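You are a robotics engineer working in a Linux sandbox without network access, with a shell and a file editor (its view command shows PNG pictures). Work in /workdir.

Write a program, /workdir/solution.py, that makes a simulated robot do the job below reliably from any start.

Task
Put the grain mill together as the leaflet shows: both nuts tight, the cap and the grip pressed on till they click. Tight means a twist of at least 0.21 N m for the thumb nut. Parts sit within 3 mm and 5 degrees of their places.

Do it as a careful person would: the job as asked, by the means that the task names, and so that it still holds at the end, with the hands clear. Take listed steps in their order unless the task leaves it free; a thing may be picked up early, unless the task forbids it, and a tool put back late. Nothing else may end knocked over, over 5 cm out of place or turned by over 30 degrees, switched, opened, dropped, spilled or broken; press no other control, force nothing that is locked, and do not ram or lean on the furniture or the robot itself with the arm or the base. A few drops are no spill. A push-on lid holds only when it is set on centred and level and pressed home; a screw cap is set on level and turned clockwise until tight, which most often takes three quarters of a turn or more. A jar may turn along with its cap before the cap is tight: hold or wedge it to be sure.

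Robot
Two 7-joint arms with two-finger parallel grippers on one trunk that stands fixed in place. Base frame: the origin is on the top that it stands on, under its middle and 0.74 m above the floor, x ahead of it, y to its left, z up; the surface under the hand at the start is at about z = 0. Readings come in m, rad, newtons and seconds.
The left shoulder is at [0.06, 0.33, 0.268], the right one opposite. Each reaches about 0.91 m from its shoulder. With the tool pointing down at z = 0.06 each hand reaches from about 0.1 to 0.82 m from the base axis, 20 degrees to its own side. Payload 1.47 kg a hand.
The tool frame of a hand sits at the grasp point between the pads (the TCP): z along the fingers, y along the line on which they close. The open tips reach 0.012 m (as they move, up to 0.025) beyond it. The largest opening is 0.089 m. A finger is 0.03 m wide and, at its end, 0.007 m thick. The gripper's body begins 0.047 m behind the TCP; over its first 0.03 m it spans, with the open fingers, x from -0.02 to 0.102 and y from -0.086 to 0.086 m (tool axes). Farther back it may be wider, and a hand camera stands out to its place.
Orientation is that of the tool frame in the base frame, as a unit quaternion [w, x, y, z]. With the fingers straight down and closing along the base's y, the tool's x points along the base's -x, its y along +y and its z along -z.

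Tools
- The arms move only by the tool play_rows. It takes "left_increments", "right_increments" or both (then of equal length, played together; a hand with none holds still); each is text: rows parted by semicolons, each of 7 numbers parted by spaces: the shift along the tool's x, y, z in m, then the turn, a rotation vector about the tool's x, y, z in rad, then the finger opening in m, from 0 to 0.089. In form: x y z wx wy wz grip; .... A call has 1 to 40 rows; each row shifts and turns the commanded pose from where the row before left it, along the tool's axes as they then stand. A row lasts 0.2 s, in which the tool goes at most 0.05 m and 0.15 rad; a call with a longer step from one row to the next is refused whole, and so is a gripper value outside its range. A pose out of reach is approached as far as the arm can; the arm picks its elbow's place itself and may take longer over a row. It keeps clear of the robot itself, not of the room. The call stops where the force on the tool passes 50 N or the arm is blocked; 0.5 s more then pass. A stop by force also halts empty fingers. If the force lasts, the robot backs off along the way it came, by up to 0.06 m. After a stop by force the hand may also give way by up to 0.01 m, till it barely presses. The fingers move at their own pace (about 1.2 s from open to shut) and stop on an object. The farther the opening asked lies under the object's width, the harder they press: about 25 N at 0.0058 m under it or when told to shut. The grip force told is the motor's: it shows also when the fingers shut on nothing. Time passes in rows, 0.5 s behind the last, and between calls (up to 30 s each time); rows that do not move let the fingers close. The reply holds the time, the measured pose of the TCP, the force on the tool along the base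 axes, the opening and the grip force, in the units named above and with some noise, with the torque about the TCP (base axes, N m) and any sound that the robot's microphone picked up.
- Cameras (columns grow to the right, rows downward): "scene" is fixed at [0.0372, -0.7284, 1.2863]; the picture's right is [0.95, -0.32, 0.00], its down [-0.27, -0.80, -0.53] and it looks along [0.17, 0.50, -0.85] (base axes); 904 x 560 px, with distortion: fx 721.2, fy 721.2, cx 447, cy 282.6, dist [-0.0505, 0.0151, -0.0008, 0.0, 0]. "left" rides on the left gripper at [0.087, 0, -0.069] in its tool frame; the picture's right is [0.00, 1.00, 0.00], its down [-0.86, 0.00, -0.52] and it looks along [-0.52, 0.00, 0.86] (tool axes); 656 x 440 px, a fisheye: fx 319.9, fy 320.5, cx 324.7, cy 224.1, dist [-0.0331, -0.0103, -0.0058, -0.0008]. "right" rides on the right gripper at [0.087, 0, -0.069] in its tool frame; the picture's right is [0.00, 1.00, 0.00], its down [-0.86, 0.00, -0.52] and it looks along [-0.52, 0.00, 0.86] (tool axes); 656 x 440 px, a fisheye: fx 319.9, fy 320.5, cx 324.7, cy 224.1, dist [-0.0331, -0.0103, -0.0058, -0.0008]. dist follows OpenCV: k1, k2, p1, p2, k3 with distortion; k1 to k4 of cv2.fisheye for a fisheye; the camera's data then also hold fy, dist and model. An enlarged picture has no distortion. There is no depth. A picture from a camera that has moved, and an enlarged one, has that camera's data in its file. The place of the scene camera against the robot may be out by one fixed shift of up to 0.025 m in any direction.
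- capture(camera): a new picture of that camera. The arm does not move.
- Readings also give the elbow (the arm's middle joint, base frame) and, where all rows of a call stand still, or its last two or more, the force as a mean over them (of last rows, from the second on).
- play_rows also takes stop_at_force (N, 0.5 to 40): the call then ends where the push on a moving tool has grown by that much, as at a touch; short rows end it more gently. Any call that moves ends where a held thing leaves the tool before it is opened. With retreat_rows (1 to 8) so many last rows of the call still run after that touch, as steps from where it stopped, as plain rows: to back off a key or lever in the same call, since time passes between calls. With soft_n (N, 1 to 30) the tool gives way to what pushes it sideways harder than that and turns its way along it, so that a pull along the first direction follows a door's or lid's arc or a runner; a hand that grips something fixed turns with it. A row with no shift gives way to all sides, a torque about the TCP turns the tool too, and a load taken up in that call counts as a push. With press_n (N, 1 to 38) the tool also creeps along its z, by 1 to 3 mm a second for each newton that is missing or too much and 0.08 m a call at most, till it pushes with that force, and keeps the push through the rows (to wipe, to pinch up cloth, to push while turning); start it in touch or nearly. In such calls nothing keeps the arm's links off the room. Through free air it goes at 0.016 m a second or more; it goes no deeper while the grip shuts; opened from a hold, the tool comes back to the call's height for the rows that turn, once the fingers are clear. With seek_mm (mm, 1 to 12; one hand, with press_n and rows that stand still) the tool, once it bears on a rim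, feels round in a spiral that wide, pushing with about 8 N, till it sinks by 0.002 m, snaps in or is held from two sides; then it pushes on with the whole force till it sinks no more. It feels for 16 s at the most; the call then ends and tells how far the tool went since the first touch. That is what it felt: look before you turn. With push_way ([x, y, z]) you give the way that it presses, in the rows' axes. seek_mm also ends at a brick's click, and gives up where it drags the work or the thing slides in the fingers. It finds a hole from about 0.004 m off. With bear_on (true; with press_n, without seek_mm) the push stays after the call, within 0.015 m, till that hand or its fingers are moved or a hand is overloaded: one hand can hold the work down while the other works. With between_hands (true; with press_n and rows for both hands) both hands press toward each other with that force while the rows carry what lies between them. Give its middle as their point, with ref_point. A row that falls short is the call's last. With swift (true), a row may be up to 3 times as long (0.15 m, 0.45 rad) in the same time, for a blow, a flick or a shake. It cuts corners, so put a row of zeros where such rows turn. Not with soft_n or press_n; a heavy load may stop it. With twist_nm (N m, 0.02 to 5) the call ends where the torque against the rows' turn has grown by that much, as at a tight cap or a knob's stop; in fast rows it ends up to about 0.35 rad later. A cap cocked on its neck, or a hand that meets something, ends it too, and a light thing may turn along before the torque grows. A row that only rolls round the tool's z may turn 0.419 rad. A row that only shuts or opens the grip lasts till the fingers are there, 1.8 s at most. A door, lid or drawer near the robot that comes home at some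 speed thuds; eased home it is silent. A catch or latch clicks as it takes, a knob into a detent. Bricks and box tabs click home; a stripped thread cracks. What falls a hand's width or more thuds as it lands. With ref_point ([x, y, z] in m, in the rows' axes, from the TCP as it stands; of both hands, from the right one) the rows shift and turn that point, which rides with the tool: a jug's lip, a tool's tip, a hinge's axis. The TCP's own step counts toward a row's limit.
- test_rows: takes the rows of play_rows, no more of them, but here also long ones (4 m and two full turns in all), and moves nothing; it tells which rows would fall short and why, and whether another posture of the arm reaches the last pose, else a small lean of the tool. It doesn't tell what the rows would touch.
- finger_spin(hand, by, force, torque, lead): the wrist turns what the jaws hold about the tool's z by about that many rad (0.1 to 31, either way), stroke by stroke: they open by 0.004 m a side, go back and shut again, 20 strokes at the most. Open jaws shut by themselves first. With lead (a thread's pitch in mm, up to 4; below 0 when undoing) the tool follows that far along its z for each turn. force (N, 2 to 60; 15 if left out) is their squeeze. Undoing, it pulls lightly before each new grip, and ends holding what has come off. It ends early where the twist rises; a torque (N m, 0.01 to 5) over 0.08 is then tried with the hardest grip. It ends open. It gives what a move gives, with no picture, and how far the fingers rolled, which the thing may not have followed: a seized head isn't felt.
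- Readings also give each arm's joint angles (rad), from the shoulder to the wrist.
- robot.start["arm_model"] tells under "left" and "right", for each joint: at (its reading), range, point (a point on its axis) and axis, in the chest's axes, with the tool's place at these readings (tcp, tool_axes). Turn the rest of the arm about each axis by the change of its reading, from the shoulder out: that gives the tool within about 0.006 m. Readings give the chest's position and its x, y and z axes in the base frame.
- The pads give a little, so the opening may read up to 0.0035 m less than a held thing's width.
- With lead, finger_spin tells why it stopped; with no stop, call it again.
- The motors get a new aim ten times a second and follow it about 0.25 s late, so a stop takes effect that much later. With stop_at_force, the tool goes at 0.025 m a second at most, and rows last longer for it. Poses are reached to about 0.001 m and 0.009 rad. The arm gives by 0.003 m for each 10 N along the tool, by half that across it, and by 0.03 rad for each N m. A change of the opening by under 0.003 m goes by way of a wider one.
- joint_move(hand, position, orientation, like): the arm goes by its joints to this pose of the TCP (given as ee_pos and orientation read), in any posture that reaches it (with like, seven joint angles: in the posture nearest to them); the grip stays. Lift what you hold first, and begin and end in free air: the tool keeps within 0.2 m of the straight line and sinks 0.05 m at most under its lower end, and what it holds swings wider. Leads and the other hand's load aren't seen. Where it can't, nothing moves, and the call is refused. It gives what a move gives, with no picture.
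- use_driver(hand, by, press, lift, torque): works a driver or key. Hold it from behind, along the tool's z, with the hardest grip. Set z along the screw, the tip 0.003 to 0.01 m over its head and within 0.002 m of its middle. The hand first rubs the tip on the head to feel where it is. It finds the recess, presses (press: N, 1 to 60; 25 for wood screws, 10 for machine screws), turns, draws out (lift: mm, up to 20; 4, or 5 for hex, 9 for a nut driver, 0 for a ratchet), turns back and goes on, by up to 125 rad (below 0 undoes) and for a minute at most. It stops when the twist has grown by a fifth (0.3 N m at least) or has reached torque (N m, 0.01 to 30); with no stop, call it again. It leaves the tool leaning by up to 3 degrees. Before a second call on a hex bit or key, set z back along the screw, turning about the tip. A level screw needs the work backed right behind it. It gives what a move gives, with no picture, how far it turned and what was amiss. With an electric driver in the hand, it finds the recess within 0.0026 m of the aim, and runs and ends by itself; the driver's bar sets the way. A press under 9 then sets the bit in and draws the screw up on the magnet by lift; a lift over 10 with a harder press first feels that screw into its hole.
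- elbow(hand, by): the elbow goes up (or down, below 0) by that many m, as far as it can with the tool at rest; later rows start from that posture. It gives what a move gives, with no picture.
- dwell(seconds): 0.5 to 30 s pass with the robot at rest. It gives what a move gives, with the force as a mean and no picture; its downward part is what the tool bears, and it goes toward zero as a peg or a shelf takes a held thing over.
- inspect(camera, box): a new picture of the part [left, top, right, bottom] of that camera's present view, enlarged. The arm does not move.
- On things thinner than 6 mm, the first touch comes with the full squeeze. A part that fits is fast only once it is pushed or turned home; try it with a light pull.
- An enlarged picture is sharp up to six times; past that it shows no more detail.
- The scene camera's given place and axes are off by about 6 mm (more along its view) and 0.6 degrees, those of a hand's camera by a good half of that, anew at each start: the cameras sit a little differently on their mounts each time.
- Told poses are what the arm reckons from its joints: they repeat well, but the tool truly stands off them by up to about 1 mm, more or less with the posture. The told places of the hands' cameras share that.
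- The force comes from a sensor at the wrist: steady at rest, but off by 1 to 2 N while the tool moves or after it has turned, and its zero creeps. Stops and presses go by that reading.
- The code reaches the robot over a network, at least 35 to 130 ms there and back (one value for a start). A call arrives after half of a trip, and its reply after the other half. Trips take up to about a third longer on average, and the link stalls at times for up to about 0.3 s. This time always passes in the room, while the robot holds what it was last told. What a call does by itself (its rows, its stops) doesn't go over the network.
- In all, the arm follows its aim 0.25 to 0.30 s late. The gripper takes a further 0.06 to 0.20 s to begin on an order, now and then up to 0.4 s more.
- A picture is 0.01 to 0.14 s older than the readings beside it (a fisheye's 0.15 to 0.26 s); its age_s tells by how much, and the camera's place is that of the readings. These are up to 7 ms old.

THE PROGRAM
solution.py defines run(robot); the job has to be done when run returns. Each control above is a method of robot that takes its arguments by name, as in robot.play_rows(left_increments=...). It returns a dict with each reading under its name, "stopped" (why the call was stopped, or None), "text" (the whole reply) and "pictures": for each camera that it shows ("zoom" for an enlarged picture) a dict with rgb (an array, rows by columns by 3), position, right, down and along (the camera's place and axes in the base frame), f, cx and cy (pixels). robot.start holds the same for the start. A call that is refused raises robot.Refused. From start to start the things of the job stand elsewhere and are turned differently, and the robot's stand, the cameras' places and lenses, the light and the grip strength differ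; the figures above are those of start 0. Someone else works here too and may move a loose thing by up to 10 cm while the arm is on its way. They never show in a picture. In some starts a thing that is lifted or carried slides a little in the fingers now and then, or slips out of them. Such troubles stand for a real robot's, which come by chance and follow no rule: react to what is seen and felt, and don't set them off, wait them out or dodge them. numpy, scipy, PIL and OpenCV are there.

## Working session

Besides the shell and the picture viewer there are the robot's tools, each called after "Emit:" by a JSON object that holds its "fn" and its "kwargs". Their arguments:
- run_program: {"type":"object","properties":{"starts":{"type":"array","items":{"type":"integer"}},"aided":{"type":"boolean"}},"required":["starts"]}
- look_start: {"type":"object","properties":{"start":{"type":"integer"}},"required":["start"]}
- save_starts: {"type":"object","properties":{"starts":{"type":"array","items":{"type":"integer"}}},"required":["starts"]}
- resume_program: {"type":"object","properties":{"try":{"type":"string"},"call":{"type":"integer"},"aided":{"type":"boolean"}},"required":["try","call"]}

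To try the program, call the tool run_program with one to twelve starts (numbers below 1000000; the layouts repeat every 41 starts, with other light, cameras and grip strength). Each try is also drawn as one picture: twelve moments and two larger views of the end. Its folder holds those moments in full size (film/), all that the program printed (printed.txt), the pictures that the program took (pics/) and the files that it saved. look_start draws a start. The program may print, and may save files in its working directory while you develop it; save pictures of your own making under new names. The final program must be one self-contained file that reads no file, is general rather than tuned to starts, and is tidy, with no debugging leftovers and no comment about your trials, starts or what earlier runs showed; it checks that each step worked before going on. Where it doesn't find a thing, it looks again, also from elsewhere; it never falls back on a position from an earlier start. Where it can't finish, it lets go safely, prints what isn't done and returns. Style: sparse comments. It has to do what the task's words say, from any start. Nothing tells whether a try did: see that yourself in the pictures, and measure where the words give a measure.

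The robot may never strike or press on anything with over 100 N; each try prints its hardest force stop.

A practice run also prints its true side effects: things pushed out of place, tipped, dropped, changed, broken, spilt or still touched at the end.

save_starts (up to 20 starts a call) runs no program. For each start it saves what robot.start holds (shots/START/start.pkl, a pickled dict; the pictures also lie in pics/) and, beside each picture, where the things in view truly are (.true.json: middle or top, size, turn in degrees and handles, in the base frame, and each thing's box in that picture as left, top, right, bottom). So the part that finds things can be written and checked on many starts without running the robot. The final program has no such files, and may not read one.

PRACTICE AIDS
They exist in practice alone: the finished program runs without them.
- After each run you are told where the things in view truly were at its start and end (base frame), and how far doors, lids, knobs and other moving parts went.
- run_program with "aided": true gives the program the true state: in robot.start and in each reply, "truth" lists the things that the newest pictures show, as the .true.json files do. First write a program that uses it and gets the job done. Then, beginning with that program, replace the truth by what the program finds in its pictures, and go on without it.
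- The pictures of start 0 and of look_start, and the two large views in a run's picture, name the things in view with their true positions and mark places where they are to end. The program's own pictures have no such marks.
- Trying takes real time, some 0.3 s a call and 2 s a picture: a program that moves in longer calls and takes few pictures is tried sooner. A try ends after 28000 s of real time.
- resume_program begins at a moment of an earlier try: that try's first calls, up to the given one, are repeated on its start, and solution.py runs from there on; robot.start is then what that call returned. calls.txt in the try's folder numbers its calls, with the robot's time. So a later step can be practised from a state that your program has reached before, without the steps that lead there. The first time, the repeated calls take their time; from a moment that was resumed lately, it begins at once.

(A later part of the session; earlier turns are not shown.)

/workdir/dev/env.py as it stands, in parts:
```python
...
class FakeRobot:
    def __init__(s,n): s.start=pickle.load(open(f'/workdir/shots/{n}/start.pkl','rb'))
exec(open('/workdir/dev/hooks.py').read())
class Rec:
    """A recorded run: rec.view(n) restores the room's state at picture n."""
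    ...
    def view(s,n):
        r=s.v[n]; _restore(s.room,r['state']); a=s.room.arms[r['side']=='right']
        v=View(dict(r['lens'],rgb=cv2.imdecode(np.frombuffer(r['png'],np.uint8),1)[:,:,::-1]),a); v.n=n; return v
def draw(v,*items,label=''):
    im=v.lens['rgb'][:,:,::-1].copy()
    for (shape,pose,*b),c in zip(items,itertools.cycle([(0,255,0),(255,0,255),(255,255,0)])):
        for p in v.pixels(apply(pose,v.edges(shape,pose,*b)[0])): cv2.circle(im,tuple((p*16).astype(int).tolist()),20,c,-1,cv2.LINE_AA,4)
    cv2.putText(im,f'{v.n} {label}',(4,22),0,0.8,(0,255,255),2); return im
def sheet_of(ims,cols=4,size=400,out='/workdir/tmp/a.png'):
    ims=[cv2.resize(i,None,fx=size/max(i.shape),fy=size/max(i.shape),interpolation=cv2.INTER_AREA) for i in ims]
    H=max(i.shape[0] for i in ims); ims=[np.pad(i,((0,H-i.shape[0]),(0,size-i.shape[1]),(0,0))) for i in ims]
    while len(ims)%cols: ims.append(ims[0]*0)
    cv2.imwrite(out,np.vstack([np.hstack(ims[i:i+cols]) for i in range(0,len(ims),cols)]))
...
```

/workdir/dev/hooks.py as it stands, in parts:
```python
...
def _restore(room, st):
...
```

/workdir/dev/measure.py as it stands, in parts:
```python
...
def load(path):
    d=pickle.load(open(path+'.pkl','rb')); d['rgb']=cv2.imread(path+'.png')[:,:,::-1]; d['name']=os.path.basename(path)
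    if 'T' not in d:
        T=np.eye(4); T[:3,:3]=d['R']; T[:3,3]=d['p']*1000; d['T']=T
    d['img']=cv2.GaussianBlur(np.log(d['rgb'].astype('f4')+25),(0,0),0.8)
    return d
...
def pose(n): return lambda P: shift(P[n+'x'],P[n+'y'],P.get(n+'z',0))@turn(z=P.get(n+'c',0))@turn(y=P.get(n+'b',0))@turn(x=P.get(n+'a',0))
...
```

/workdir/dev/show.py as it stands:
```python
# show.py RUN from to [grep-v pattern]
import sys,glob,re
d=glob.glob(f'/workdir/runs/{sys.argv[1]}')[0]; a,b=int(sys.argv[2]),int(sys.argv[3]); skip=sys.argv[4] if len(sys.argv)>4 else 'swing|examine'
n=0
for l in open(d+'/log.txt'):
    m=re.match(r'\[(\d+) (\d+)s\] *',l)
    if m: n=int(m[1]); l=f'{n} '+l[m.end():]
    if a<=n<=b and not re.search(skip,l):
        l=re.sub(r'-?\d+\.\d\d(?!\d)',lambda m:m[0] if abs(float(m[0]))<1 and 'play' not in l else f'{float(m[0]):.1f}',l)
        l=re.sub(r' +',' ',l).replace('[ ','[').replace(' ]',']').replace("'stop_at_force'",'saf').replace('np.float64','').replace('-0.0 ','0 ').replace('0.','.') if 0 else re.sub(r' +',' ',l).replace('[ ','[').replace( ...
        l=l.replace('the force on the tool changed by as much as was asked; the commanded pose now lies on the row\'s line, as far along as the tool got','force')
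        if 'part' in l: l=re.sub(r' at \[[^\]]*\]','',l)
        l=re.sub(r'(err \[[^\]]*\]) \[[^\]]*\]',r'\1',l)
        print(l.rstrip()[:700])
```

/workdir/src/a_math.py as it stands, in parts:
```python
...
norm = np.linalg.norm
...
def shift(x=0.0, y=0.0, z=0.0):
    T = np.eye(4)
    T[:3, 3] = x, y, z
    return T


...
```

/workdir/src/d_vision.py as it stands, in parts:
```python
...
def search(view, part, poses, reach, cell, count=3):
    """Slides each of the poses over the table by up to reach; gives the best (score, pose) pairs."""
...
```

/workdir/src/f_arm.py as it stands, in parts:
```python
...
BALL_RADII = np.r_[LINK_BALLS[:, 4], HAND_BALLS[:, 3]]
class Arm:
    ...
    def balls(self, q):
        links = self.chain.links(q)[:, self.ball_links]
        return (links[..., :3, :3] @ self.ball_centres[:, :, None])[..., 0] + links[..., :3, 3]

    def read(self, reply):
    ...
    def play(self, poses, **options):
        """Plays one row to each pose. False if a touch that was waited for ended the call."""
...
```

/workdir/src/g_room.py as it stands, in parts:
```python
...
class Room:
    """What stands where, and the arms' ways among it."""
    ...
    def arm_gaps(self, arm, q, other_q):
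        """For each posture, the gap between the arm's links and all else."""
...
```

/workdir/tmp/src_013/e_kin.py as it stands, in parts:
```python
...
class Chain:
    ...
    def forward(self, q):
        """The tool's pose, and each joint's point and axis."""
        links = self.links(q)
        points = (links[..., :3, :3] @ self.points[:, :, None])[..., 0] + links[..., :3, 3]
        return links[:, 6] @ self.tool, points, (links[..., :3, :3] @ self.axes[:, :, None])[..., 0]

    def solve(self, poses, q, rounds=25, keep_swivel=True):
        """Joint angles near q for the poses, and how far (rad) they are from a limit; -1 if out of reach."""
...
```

```bash
cd /workdir; cat > dev/drops.py <<'E'
import sys,glob,re
for d in sorted(glob.glob(f'/workdir/runs/{sys.argv[1]}')):
    o=[];last=None
    for l in open(d+'/log.txt'):
        m=re.match(r'\[(\d+) \S+ (DROP|TROUBLE) (.*)',l)
        if not m: continue
        if m[2]=='DROP': o.append([f'{m[1]} {m[3]}']); skip=True; continue
        t=re.search(r"\('(.*?)'\)",m[3])[1]
        if o and skip: skip=False; continue
        if not o: o.append(['']); skip=False
        o[-1].append(f"{m[1]}:{' '.join(t.split()[-3:])}")
    print(d[-7:]); [print('  ',' '.join(x)) for x in o if len(x)>1]
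E
python dev/drops.py '019*'; python dev/show.py 019_start14 100 175 'examine|swing \w+ True|judge|play \w+ 1 \{\}|identify.* 0\.[0-4]' | cut -c1-200 | tail -32
```

```text
_start0
   145 bearing bush 122 164:where it was 176:where it was 188:where it was 200:where it was
   589 grain hopper 82 623:where it was 634:where it was 645:where it was 656:has been turned 665:where it was
   688 crank 110 722:close on it 733:get at it 742:where it was 759:close on it
   966 spindle cap 105 1040:cannot get there
start10
   164 bearing bush 135 204:where it was
   444 stone case 140 483:of the fingers
   861 thumb nut 78 887:of the fingers
   1057 spindle cap 147 1098:where it was 1147:where it was
   1190 crank grip 117 1209:where it was 1239:can take it 1252:can take it 1265:can take it
start14
   229 stone case 88 243:was held up 250:was held up 256:was held up
   535 pillar 89 558:of the fingers
   927 crank 114 946:get at it 955:close on it 964:get at it 973:close on it
_start5
   626 stone case 126 641:was held up 647:was held up 655:way to it
   957 crank 81 997:close on it 1013:was held up 1024:close on it 1040:close on it
_start7
   189 bearing bush 108 252:close on it
   551 stone case 110 562:cannot get there 565:cannot get there 568:cannot get there 571:cannot get there
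   954 spindle cap 147 1012:get at it
_start8
   94 bearing bush 74 134:where it was 189:of the fingers
   296 spindle 82 348:has been turned 357:close on it 629:where it was 772:close on it
   896 feed worm 146 934:way to it 949:of the fingers
   1144 thumb nut 103 1191:of the fingers 1241:way to it 1243:way to it
   1507 crank grip 71 1581:way to it
129 play left 12 {saf: 6} True at [600. 125.3 26.9] err [-0.2 -0.0 -0.5] F [0.2 -0.1 0.1] w 88.3
131 play left 9 {} True err [-0.7 0.3 0.3] F [-0.1 -0.1 -0.8] w 81.1 part [-150.3 232.5 132.9] [0.2 -0.2 133.8]
131 DROP meal drawer 133
131 LOSE meal drawer
132 . play_rows {} heard: thud
132 play left 6 {} True at [599.5 125.3 287.4] err [-0.5 0.3 0.1] F [0.1 -0.3 -0.6] w 85.9
132 TROUBLE meal drawer Lost('it slipped out of the fingers') ['_experiment', 'fit_drawer', 'fetch', 'pick']
136 track runner stone (422.5 136.7 0.01 h74.1 l0.0)
137 track grain hopper (599.7 312.9 0.03 h-0.0 l0.1)
143 identify meal drawer 0.75 (587.3 139.4 0.52 h49.9 l0.5)
145 ===== meal drawer
145 PLAN meal drawer ('left', 80, 0, 1, 3, 140, 0)
148 track meal drawer (586.6 139.1 0.25 h49.8 l0.2)
149 play left 7 {} True at [598.5 129.2 73.3] err [0.4 -0.5 0.8] F [0.4 0.1 0.5] w 88.8
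150 track meal drawer (587.0 139.1 0.31 h49.7 l0.3)
151 play left 12 {saf: 6} True at [598.8 129.3 27.9] err [0.3 -0.0 0.5] F [0.2 0.1 -0.3] w 88.8
153 play left 13 {} True err [-0.0 -0.1 -0.4] F [-0.2 0.1 -0.9] w 80.8 part [-153.6 229.8 259.8] [-0.1 0.3 139.7]
156 sight_mill 0.00 [0. 0. -0.] [-0. -0. 0.]
157 sight_load 0.79 [-0.84 -0.06 1.3] [-0.05 -0.08 0.] w 80.8
158 play left 5 {} True err [0.2 0.0 -0.6] F [1.8 -3.5 -9.8] w 80.8 part [-0.1 -128.5 82.3] [-0.1 0.1 -0.2]
159 sight_load 0.78 [-1.0 -0.06 1.4] [-0.14 -0.21 0.] w 80.8
160 play left 11 {saf: 6} True err [0.2 -0.1 -0.5] F [-0.3 -0.3 -0.7] w 80.8 part [0.0 -128.5 27.4] [-0. 0.2 -0.2]
161 play left 7 {saf: 10} True err [0.2 -0.5 -0.2] F [0. 0. -0.7] w 80.8 part [0.4 -125.5 8.6] [-0. 0.2 -0.2]
162 play left 18 {saf: 6} True err [-0.6 -0.6 -0.4] F [-0.2 -0.3 -0.6] w 80.8 part [0.6 -73.2 8.4] [0.1 0.1 -0.1]
164 play left 5 {} True at [269.6 -14.9 82.1] err [-1.0 -0.1 -0.0] F [-0.1 0. 0.] w 88.8
165 play left 3 {} True at [214.3 -16.1 111.9] err [-0.3 -1.2 0.8] F [0. -0.1 -0.1] w 88.8
166 play left 7 {} True at [215.2 -15. 266.1] err [-1.0 -0.1 0.3] F [-0.3 0. -0.2] w 88.8
169 play left 6 {} True at [176.8 -15.3 86.4] err [-0.1 -0.3 0.0] F [-2.1 3.8 9.6] w 0.0
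170 play left 7 {saf: 6} True at [177. -15.3 51.9] err [0.1 -0.3 0.5] F [0. 0.3 -0.2] w 0.0
172 . play_rows {saf: 8} stopped in row 30 (left hand): force
172 play left 30 {saf: 8} False at [256.3 -14.8 51.1] err [-6.6 0.2 -0.4] F [-1.2 0. 0.] w 0.0
174 play left 6 {} True at [248.2 -15. 97.3] err [-0.1 -0.0 0.8] F [-0.2 -0.1 -0.3] w 0.0
```

```bash
cd /workdir && ls -la runs/019_start0 | grep -v state_ ; du -sh runs; df -h . | tail -1; grep -E 'DROP|TROUBLE' runs/019_start0/log.txt | cut -c1-110 | awk 'NR>2' | head -36;  grep -E 'DROP|TROUBLE' runs/019_start14/log.txt | cut -c1-150 | head -12
```

```text
total 165652
drwxr-xr-x  4 agent agent      4096 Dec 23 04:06 .
drwxr-xr-x 41 agent agent      4096 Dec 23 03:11 ..
-rw-r--r--  1 agent agent     23546 Jan  1  1970 calls.txt
drwxr-xr-x  2 agent agent      4096 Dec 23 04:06 film
-rw-r--r--  1 agent agent   1504152 Jan  1  1970 film.png
-rw-r--r--  1 agent agent    191985 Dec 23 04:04 log.txt
drwxr-xr-x  2 agent agent     36864 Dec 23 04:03 pics
-rw-r--r--  1 agent agent       181 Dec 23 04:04 printed.txt
-rw-r--r--  1 agent agent    106720 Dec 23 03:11 solution.py
-rw-r--r--  1 agent agent   3257625 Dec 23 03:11 start.pkl
-rw-r--r--  1 agent agent 164069682 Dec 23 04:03 views.pkl
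6.8G	runs
/dev/vda        252G  8.3G   73G  11% /
[145 246s] DROP bearing bush 122
[146 248s] TROUBLE bearing bush Lost('it slipped out of the fingers') ['_experiment', 'fetch', 'pick']
[164 274s] TROUBLE bearing bush Lost('it is no longer where it was') ['_experiment', 'fetch', 'pick', 'pick', 
[176 289s] TROUBLE bearing bush Lost('it is no longer where it was') ['_experiment', 'fetch', 'pick', 'pick', 
[188 302s] TROUBLE bearing bush Lost('it is no longer where it was') ['_experiment', 'fetch', 'pick', 'pick', 
[200 315s] TROUBLE bearing bush Lost('it is no longer where it was') ['_experiment', 'fetch', 'pick', 'pick', 
[225 353s] DROP bed stone 88
[226 355s] TROUBLE bed stone Lost('it slipped out of the fingers') ['_experiment', 'fetch', 'pick']
[268 438s] DROP spindle 146
[269 440s] TROUBLE spindle Lost('it slipped out of the fingers') ['_experiment', 'fetch', 'pick']
[304 506s] DROP crank grip 145
[305 507s] TROUBLE spindle Lost('it slipped out of the fingers') ['_experiment', 'fetch', 'make_room', 'move_a
[344 595s] DROP pillar 79
[345 597s] TROUBLE spindle Lost('it slipped out of the fingers') ['_experiment', 'fetch', 'make_room', 'move_a
[368 632s] DROP bridge bar 135
[369 634s] TROUBLE spindle Lost('it slipped out of the fingers') ['_experiment', 'fetch', 'make_room', 'move_a
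[406 701s] DROP pillar 130
[407 702s] TROUBLE spindle Lost('it slipped out of the fingers') ['_experiment', 'fetch', 'make_room', 'move_a
[438 752s] DROP runner stone 97
[439 754s] TROUBLE runner stone Lost('it slipped out of the fingers') ['_experiment', 'fetch', 'pick']
[479 818s] DROP feed worm 129
[480 820s] TROUBLE feed worm Lost('it slipped out of the fingers') ['_experiment', 'fetch', 'pick']
[537 938s] DROP stone case 106
[538 940s] TROUBLE stone case Lost('it slipped out of the fingers') ['_experiment', 'fetch', 'make_room', 'mov
[589 1037s] DROP grain hopper 82
[590 1039s] TROUBLE grain hopper Lost('it slipped out of the fingers') ['_experiment', 'fetch', 'pick']
[623 1097s] TROUBLE pillar Lost('it is no longer where it was') ['_experiment', 'fetch', 'make_room', 'move_as
[634 1118s] TROUBLE pillar Lost('it is no longer where it was') ['_experiment', 'fetch', 'make_room', 'move_as
[645 1140s] TROUBLE pillar Lost('it is no longer where it was') ['_experiment', 'fetch', 'make_room', 'move_as
[656 1162s] TROUBLE pillar Trouble('it has been turned') ['_experiment', 'fetch', 'make_room', 'move_aside', '
[665 1181s] TROUBLE pillar Lost('it is no longer where it was') ['_experiment', 'fetch', 'make_room', 'move_as
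[688 1228s] DROP crank 110
[696 1239s] TROUBLE pillar Lost('it is no longer where it was') ['_experiment', 'fetch', 'make_room', 'move_as
[722 1304s] TROUBLE pillar Lost('the fingers did not close on it') ['_experiment', 'fetch', 'make_room', 'move
[733 1325s] TROUBLE pillar Trouble('the hand cannot get at it') ['_experiment', 'fetch', 'make_room', 'move_as
[742 1345s] TROUBLE pillar Lost('it is no longer where it was') ['_experiment', 'fetch', 'make_room', 'move_as
[93 160s] DROP thumb nut 139
[94 162s] TROUBLE meal drawer Lost('it slipped out of the fingers') ['_experiment', 'fit_drawer', 'move_aside', 'pick']
[131 242s] DROP meal drawer 133
[132 244s] TROUBLE meal drawer Lost('it slipped out of the fingers') ['_experiment', 'fit_drawer', 'fetch', 'pick']
[186 339s] DROP bearing bush 96
[187 341s] TROUBLE bearing bush Lost('it slipped out of the fingers') ['_experiment', 'fetch', 'pick']
[229 430s] DROP stone case 88
[230 432s] TROUBLE bearing bush Lost('it slipped out of the fingers') ['_experiment', 'fetch', 'make_room', 'move_aside', 'pick']
[243 451s] TROUBLE bearing bush Trouble('the left arm was held up') ['_experiment', 'fetch', 'make_room', 'move_aside', 'pick', 'pick', 'take', 'move'
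[250 463s] TROUBLE bearing bush Trouble('the left arm was held up') ['_experiment', 'fetch', 'make_room', 'move_aside', 'pick', 'pick', 'take', 'move'
[256 474s] TROUBLE bearing bush Trouble('the left arm was held up') ['_experiment', 'fetch', 'make_room', 'move_aside', 'pick', 'pick', 'take', 'move'
[275 526s] DROP bed stone 71
```

```bash
cd /workdir && cat > dev/many.py <<'E'
# many.py size cols run:n[:partindex|w] ...   last view at or before n (w: last wide view)
exec(open('/workdir/dev/env.py').read())
ims=[];cur=None
for a in sys.argv[3:]:
    r,n,*k=a.split(':')
    if cur!=r: rec=None; rec=Rec(r); cur=r
    ns=[m for m in rec.v if m<=int(n) and (k!=['w'] or rec.v[m]['lens'].get('model')=='fisheye')]
    v=rec.view(max(ns)); items=[]
    if k and k!=['w']:
        p=rec.room.parts[int(k[0])]
        if p.pose is not None: items=[(p.shape,p.pose)]
    ims.append(draw(v,*items,label=r[-7:]))
sheet_of(ims,int(sys.argv[2]),int(sys.argv[1]))
E
python dev/many.py 400 4 019_start0:161:1 019_start0:164:1 019_start0:295:w 019_start0:620:8 019_start0:623:8 019_start0:720:9 019_start5:995:13 019_start5:640:w 019_start7:562:w 019_start8:345:w 019_start8:348:3 019_start8:355:3 019_start10:490:w 019_start10:1239:w 019_start14:228:w 019_start14:953:13
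```

```text
(no output)
```

View /workdir/tmp/a.png

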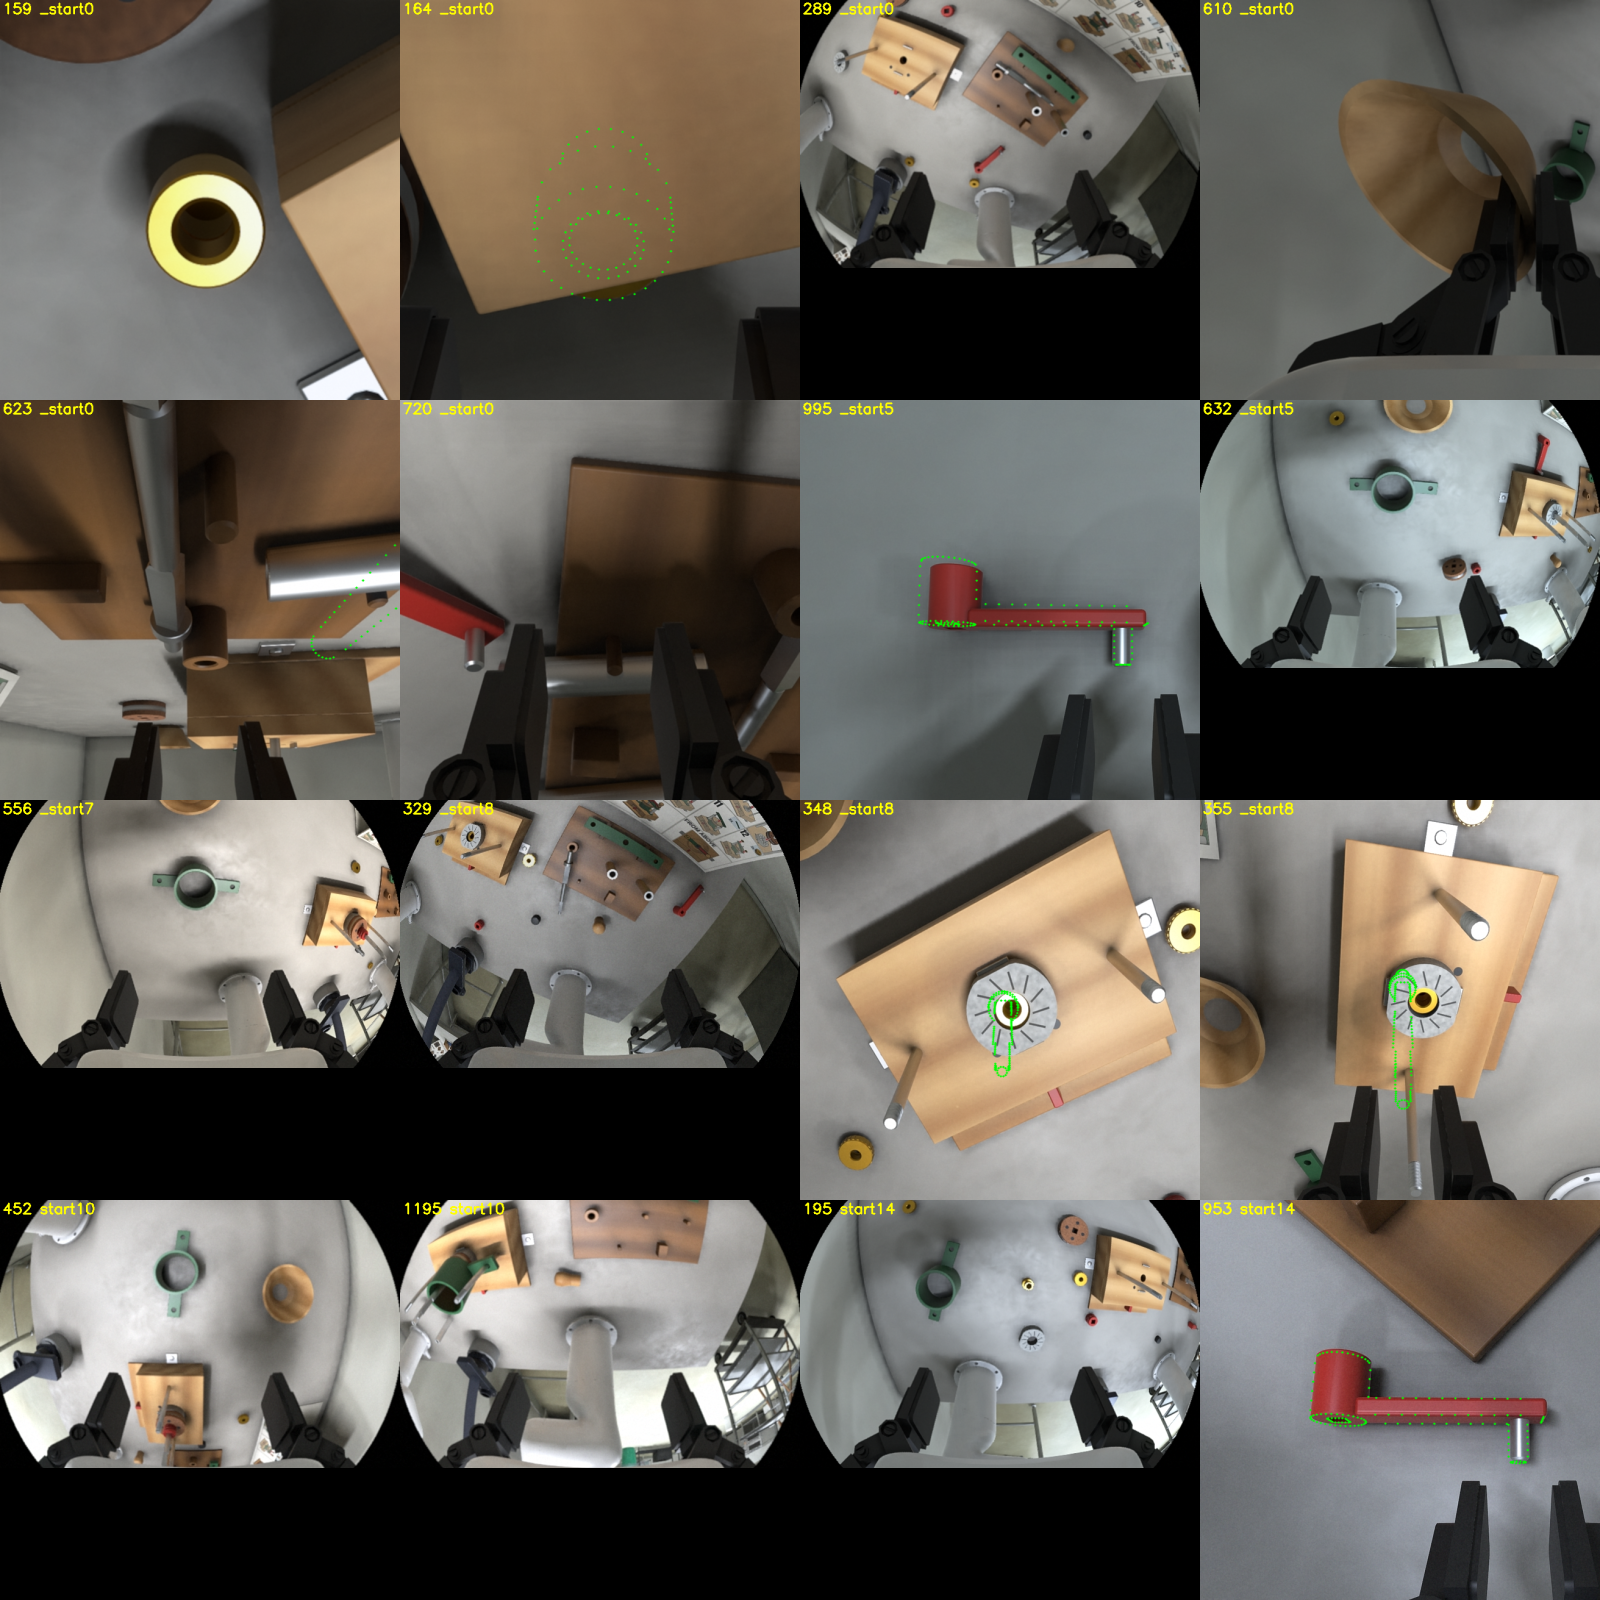

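```bash
cd /workdir && S='examine|judge|identify.* 0\.[0-4]'; python dev/show.py 019_start14 238 246 "$S" | cut -c1-330; grep -m2 'play_rows.*reach' runs/019_start14/log.txt | cut -c1-400;  echo; python dev/show.py 019_start5 637 642 "$S" | cut -c1-300; echo; python dev/show.py 019_start7 559 566 "$S" | cut -c1-330; grep -h ' test ' runs/019*/log.txt | sed 's/.*(row/(row/' | cut -c1-100 | sort | uniq -c
```

```text
238 swing left True [326. 390. 273.] q [-0.21 -0.72 -0.01 2.5 -0.01 1.3 -0.21] dq 0.01
239 ===== bearing bush
239 PLAN bearing bush None
239 PLAN bearing bush ('left', 22, 0, 0, 8, 105, 165)
240 swing left True [341. 301. 291.] q [-0.38 -1.1 0.08 2.8 0.66 1.2 1.9] dq 0.01
242 track bearing bush (383.5 265.7 10.7 h142.9 l89.7)
243 . play_rows {} the left forearm leant on something, up to 112 N | stopped in row 1 (left hand): the arm was blocked (forearm on something outside); the commanded pose is now the measured one
243 TROUBLE bearing bush Trouble('the left arm was held up') ['_experiment', 'fetch', 'make_room', 'move_aside', 'pick', 'pick', 'take', 'move', 'play']
244 play left 1 {} True at [339.2 302.2 286.] err [-2.0 1.6 0.9] F [2.3 -1.7 -6.3] w 63.1
245 play left 1 {} True at [339.1 302.4 291.1] err [-2.1 1.8 0.6] F [2.2 -1.4 -6.3] w 63.1
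246 play left 1 {} True at [339.1 302.5 291.] err [-2.1 1.9 0.5] F [2.1 -1.4 -6.3] w 88.8
246 ===== bearing bush
246 PLAN bearing bush None
246 PLAN bearing bush ('left', 22, 0, 0, 8, 105, 165)

637 swing left True [520. 347. 499.] q [-0.34 -0.71 0.2 2.5 -1.2 0.14 -0.34] dq 0.01
638 swing left True [340. 287. 301.] q [-0.87 -0.89 0.42 2.5 -2.4 -1.0 -0.83] dq 0.03
640 track stone case (374.4 285.0 0.38 h-93.9 l0.4)
641 . play_rows {} the left forearm leant on something, up to 23 N | stopped in row 7 (left hand): the arm was blocked (forearm on something outside); the commanded pose is now the measured one
641 TROUBLE stone case Trouble('the left arm was held up') ['_experiment', 'fetch', 'pick', 'pick', 'take', 'move', 'play']
642 . play_rows {} the left forearm leant on something, up to 6 N
642 play left 1 {} True at [337.2 288.5 77.7] err [-0.8 0.8 0.2] F [-0.1 -0.7 0.2] w 88.4

559 swing left True [359. 452. 273.] q [-0.39 -0.53 0. 2.4 0. 1.3 -0.39] dq 0.0
560 ===== stone case
560 PLAN stone case ('left', 76, 35, 10, 1, -6, -180)
561 swing left True [324. 456. 301.] q [-0.89 -1.1 0.09 2.8 0.62 1.1 2.0] dq 0.01
562 test left hand would fall short: row 7 (row 7: the arm would meet the robot's body; short by 0.019 m and 0.0 rad; another posture of the arm reaches the last pose)
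562 TROUBLE stone case Trouble('the hand cannot get there') ['_experiment', 'fetch', 'pick', 'pick', 'take', 'go']
563 play left 1 {} True at [324. 455.8 300.6] err [0.2 0.2 0.1] F [0. -0.1 0.7] w 88.4
564 play left 1 {} True at [324. 455.8 300.6] err [0.2 0.2 0.1] F [-0.1 -0.1 0.7] w 88.4
564 ===== stone case
564 PLAN stone case ('left', 76, 35, 18, 1, -6, -180)
565 test left hand would fall short: row 7 (row 7: the arm would meet the robot's body; short by 0.019 m and 0.0 rad; another posture of the arm reaches the last pose)
565 TROUBLE stone case Trouble('the hand cannot get there') ['_experiment', 'fetch', 'pick', 'pick', 'take', 'go']
566 play left 1 {} True at [324. 455.8 300.6] err [0.2 0.2 0.1] F [0. -0.1 0.8] w 88.4
      1 (row 5: the arm would meet the robot's body; short by 0.005 m and 0.0 rad; another posture of the ar
      5 (row 7: the arm would meet the robot's body; short by 0.019 m and 0.0 rad; another posture of the ar
```

```bash
cd /workdir && cat > tmp/t21.py <<'E'
exec(open('/workdir/dev/env.py').read())
import re
for r,n in (('019_start14',243),('019_start14',250),('019_start5',641),('019_start5',647)):
    rb=FakeRobot(0); rb.start=pickle.load(open(f'/workdir/runs/{r}/start.pkl','rb')); room=Room(rb)
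    _restore(room,pickle.load(open(f'/workdir/runs/{r}/state_{n}.pkl','rb'))); a=room.arms[0]
    b=a.balls(a.q)[0]; k=(b[:,0]-BALL_RADII).argmin()
    print(r,a.q,'mill',room.mill.pose[:2,3],'corner',room.corner,'minx',(b[:,0]-BALL_RADII).min().round(),k,b[k],'maxy',(b[:,1]+BALL_RADII).max().round(), a.chain.shoulder, room.arm_gaps(a,a.q,room.arms[1].q))
for d in sorted(glob.glob('/workdir/runs/01[369]_start*')):
    rb=FakeRobot(0); rb.start=pickle.load(open(d+'/start.pkl','rb')); room=Room(rb); m=[0,0]
    for l in open(d+'/log.txt'):
        if '] room' in l: mill=[float(x) for x in re.search(r'room \((\S+) (\S+)',l).groups()]; c=l[l.index(') [')+2:l.index('] (')+1]
        g=re.search(r'swing (\w+) True.* q \[(.*?)\]',l)
        if g:
            i=g[1]=='right'; b=room.arms[i].balls(np.array(g[2].split(),float))[0]; m[i]=min(m[i],(b[:,0]-BALL_RADII).min())
    print(d[-11:],mill,c,np.round(m),np.round(m)-mill[0])
E
python tmp/t21.py
```

```text
019_start14 [ 0.48 -1.33 -0.56  2.87 -0.29  1.    2.72] mill [359.27 -14.96] corner [776.73 582.76] minx -222.0 7 [-170.23  481.98  380.77] maxy 595.0 [ 59.9 330.  268. ] [-12.29]
019_start14 [ 0.45 -1.31 -0.52  2.87 -0.24  0.98  2.68] mill [359.27 -14.96] corner [776.73 582.76] minx -226.0 7 [-173.83  470.82  387.65] maxy 586.0 [ 59.9 330.  268. ] [-3.08]
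019_start5 [ 0.51 -0.56 -0.81  3.08 -2.22  0.2  -1.37] mill [357.16 -65.9 ] corner [781.71 523.9 ] minx -119.0 5 [-65.36 447.22 476.5 ] maxy 544.0 [ 60.  330.1 268.2] [-19.81]
019_start5 [ 0.46 -0.54 -0.76  3.07 -2.24  0.16 -1.33] mill [357.16 -65.9 ] corner [781.71 523.9 ] minx -117.0 5 [-63.35 439.61 481.77] maxy 536.0 [ 60.  330.1 268.2] [-11.98]
/013_start1 [258.07, 35.32] [673.07 634.32] [-435. -185.] [-693.07 -443.07]
/013_start2 [359.42, -117.18] [778.42 477.82] [-167. -151.] [-526.42 -510.42]
/013_start3 [204.5, 86.44] [623.5  673.44] [-176. -119.] [-380.5 -323.5]
/013_start4 [355.89, 32.79] [786.89 635.79] [-157. -194.] [-512.89 -549.89]
/013_start5 [350.71, -67.1] [781.71 523.9 ] [-175. -124.] [-525.71 -474.71]
/013_start6 [257.9, -65.48] [676.9  525.52] [-177. -131.] [-434.9 -388.9]
/013_start7 [312.89, 88.54] [731.89 675.54] [-173. -109.] [-485.89 -421.89]
/013_start9 [309.16, -17.94] [732.16 581.06] [-172. -151.] [-481.16 -460.16]
/016_start1 [258.07, 35.32] [673.07 634.32] [-156. -199.] [-414.07 -457.07]
/016_start2 [359.42, -117.18] [778.42 477.82] [-167. -177.] [-526.42 -536.42]
/016_start3 [204.5, 86.44] [623.5  673.44] [-159. -119.] [-363.5 -323.5]
/016_start4 [355.89, 32.79] [786.89 635.79] [-171. -178.] [-526.89 -533.89]
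/016_start6 [257.9, -65.48] [676.9  525.52] [-175. -171.] [-432.9 -428.9]
/016_start9 [309.16, -17.94] [732.16 581.06] [-172. -160.] [-481.16 -469.16]
/019_start0 [355.97, 33.86] [778.97 628.86] [-194. -228.] [-549.97 -583.97]
019_start10 [310.3, -113.6] [737.3 489.4] [-213. -190.] [-523.3 -500.3]
019_start14 [357.73, -8.24] [776.73 582.76] [-239. -223.] [-596.73 -580.73]
/019_start5 [350.71, -67.1] [781.71 523.9 ] [-192. -232.] [-542.71 -582.71]
/019_start7 [312.89, 88.54] [731.89 675.54] [-190. -194.] [-502.89 -506.89]
/019_start8 [355.18, 33.15] [782.18 628.15] [-198. -228.] [-553.18 -583.18]
```

```bash
cd /workdir && cat > tmp/t22.py <<'E'
exec(open('/workdir/dev/env.py').read())
import re
rows=[]
def own(a,q):
    b=a.balls(q)[0]; g=norm(b[14:,None]-b[None,:4],axis=2)-BALL_RADII[:4]-BALL_RADII[14:,None]
    col=(norm(b[12:19,:2]-a.chain.shoulder[:2],axis=1)-BALL_RADII[12:19])[b[12:19,2]<400]
    return g.min(), col.min() if len(col) else 999
for d in sorted(glob.glob('/workdir/runs/01[369]_start*')):
    rec=Rec(d.split('/')[-1]); sw=set(int(m[1]) for l in open(d+'/log.txt') if (m:=re.match(r'\[(\d+) \S+ +(swing|\. finger|play.*twist)',l)))
    ns=sorted(rec.v)
    for a,b in zip(ns,ns[1:]):
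        A,B=rec.v[a],rec.v[b]
        if A['side']!=B['side'] or any(k in sw for k in range(a,b+1)): continue
        i=A['side']=='right'; arm=rec.room.arms[i]; qa,qb=A['state']['arms'][i]['q'],B['state']['arms'][i]['q']
        if abs(qa-qb).max()<0.05: continue
        qp=arm.chain.solve(arm.chain.forward(qb)[0],qa[None],12,False)[0][0]
        rows.append((d[-11:],b,*np.round(own(arm,qp)),round(qp[3],2),round(qb[2]-qp[2],2),round(norm(arm.balls(qp)[0,7]-arm.balls(qb)[0,7]))))
    rec=None
rows.sort(key=lambda r:r[2]); 
for r in rows[:25]: print(*r)
print(len(rows)); 
for r in sorted(rows,key=lambda r:-r[-1])[:15]: print(*r)
rb=FakeRobot(7); room=Room(rb); arm=room.arms[0]
for q,dz in (([-0.89,-1.1,0.09,2.8,0.62,1.1,2.0],215),([-0.38,-1.1,0.08,2.8,0.66,1.2,1.9],225),([-0.87,-0.89,0.42,2.5,-2.4,-1.0,-0.83],220)):
    q=np.array([q]); T=arm.chain.forward(q)[0]
    for k in np.linspace(0,dz,5):
        q=arm.chain.solve(shift(z=-k)@T,q,12,False)[0]; print(np.round(own(arm,q[0])),q[0,3].round(2),end=' ')
    print()
E
python tmp/t22.py
```

```text
/013_start1 101 -5.0 69.0 2.98 -0.5 169
/013_start5 389 0.0 68.0 2.98 -0.4 125
/019_start0 1007 20.0 119.0 3.0 -0.52 58
/019_start0 1047 25.0 72.0 3.16 1.65 138
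/019_start5 654 29.0 84.0 3.05 -0.06 10
/019_start5 667 31.0 86.0 3.03 -0.05 8
019_start10 366 35.0 69.0 2.98 0.11 15
/019_start5 671 36.0 999.0 2.51 -0.01 7
/019_start8 1603 49.0 103.0 3.06 -0.01 1
/019_start5 604 51.0 83.0 2.93 -0.01 1
/019_start5 877 57.0 90.0 3.05 0.03 5
/019_start0 568 60.0 113.0 3.02 -0.07 9
019_start10 1147 62.0 98.0 2.9 0.13 9
/019_start8 1504 63.0 105.0 3.02 0.0 1
/016_start2 389 64.0 112.0 3.02 -0.0 1
/019_start0 757 64.0 119.0 2.86 -0.09 11
/019_start7 232 67.0 168.0 2.8 -0.42 21
/019_start0 812 69.0 111.0 3.02 -0.01 1
/019_start7 505 69.0 99.0 2.89 0.38 31
/019_start7 993 69.0 148.0 2.91 -0.27 21
/019_start5 915 70.0 108.0 3.02 -0.02 2
/019_start0 850 76.0 100.0 2.96 0.0 0
/019_start5 609 76.0 999.0 2.58 -0.01 3
/016_start1 388 77.0 83.0 2.99 0.01 2
/013_start7 196 78.0 95.0 2.93 -0.0 0
967
/013_start1 101 -5.0 69.0 2.98 -0.5 169
/019_start0 1047 25.0 72.0 3.16 1.65 138
/013_start5 389 0.0 68.0 2.98 -0.4 125
/019_start0 1007 20.0 119.0 3.0 -0.52 58
/019_start7 505 69.0 99.0 2.89 0.38 31
/019_start7 232 67.0 168.0 2.8 -0.42 21
/019_start7 993 69.0 148.0 2.91 -0.27 21
019_start10 366 35.0 69.0 2.98 0.11 15
/016_start3 117 204.0 338.0 2.23 0.05 12
/019_start0 757 64.0 119.0 2.86 -0.09 11
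/019_start5 585 206.0 327.0 2.28 -0.1 11
/019_start5 654 29.0 84.0 3.05 -0.06 10
/016_start4 171 297.0 371.0 2.02 0.11 10
/019_start0 568 60.0 113.0 3.02 -0.07 9
019_start10 1147 62.0 98.0 2.9 0.13 9
[114. 999.] 2.8 [ 70. 177.] 2.94 [30. 21.] 3.07 [ 3. -8.] 3.14 [ 9. 36.] 3.08 
[111. 999.] 2.8 [66. 61.] 2.95 [26. 19.] 3.07 [-0. -6.] 3.14 [ 9. 42.] 3.08 
[ 43. 999.] 2.5 [ 35. 155.] 2.67 [ 49. 131.] 2.82 [23. 91.] 2.97 [37. 91.] 3.03 
```

```bash
cd /workdir && wc -l src/*.py && ls runs | tail -30 && cat build.sh
```

```text
   66 src/a_math.py
   95 src/b_shape.py
  359 src/c_parts.py
  201 src/d_vision.py
   59 src/e_kin.py
  152 src/f_arm.py
  243 src/g_room.py
  291 src/h_eyes.py
  466 src/i_job.py
 1932 total
008_start0
008_start16
009_start0
010_start0
011_start0
012_start0
013_start1
013_start2
013_start3
013_start4
013_start5
013_start6
013_start7
013_start9
014_start2
015_start2
016_start1
016_start2
016_start3
016_start4
016_start6
016_start9
017_start3
018_start3
019_start0
019_start10
019_start14
019_start5
019_start7
019_start8
#!/bin/bash
# build.sh [dev files...]
cd /workdir; cat src/*.py "$@" > solution.py; python -m py_compile solution.py && wc -l solution.py
```

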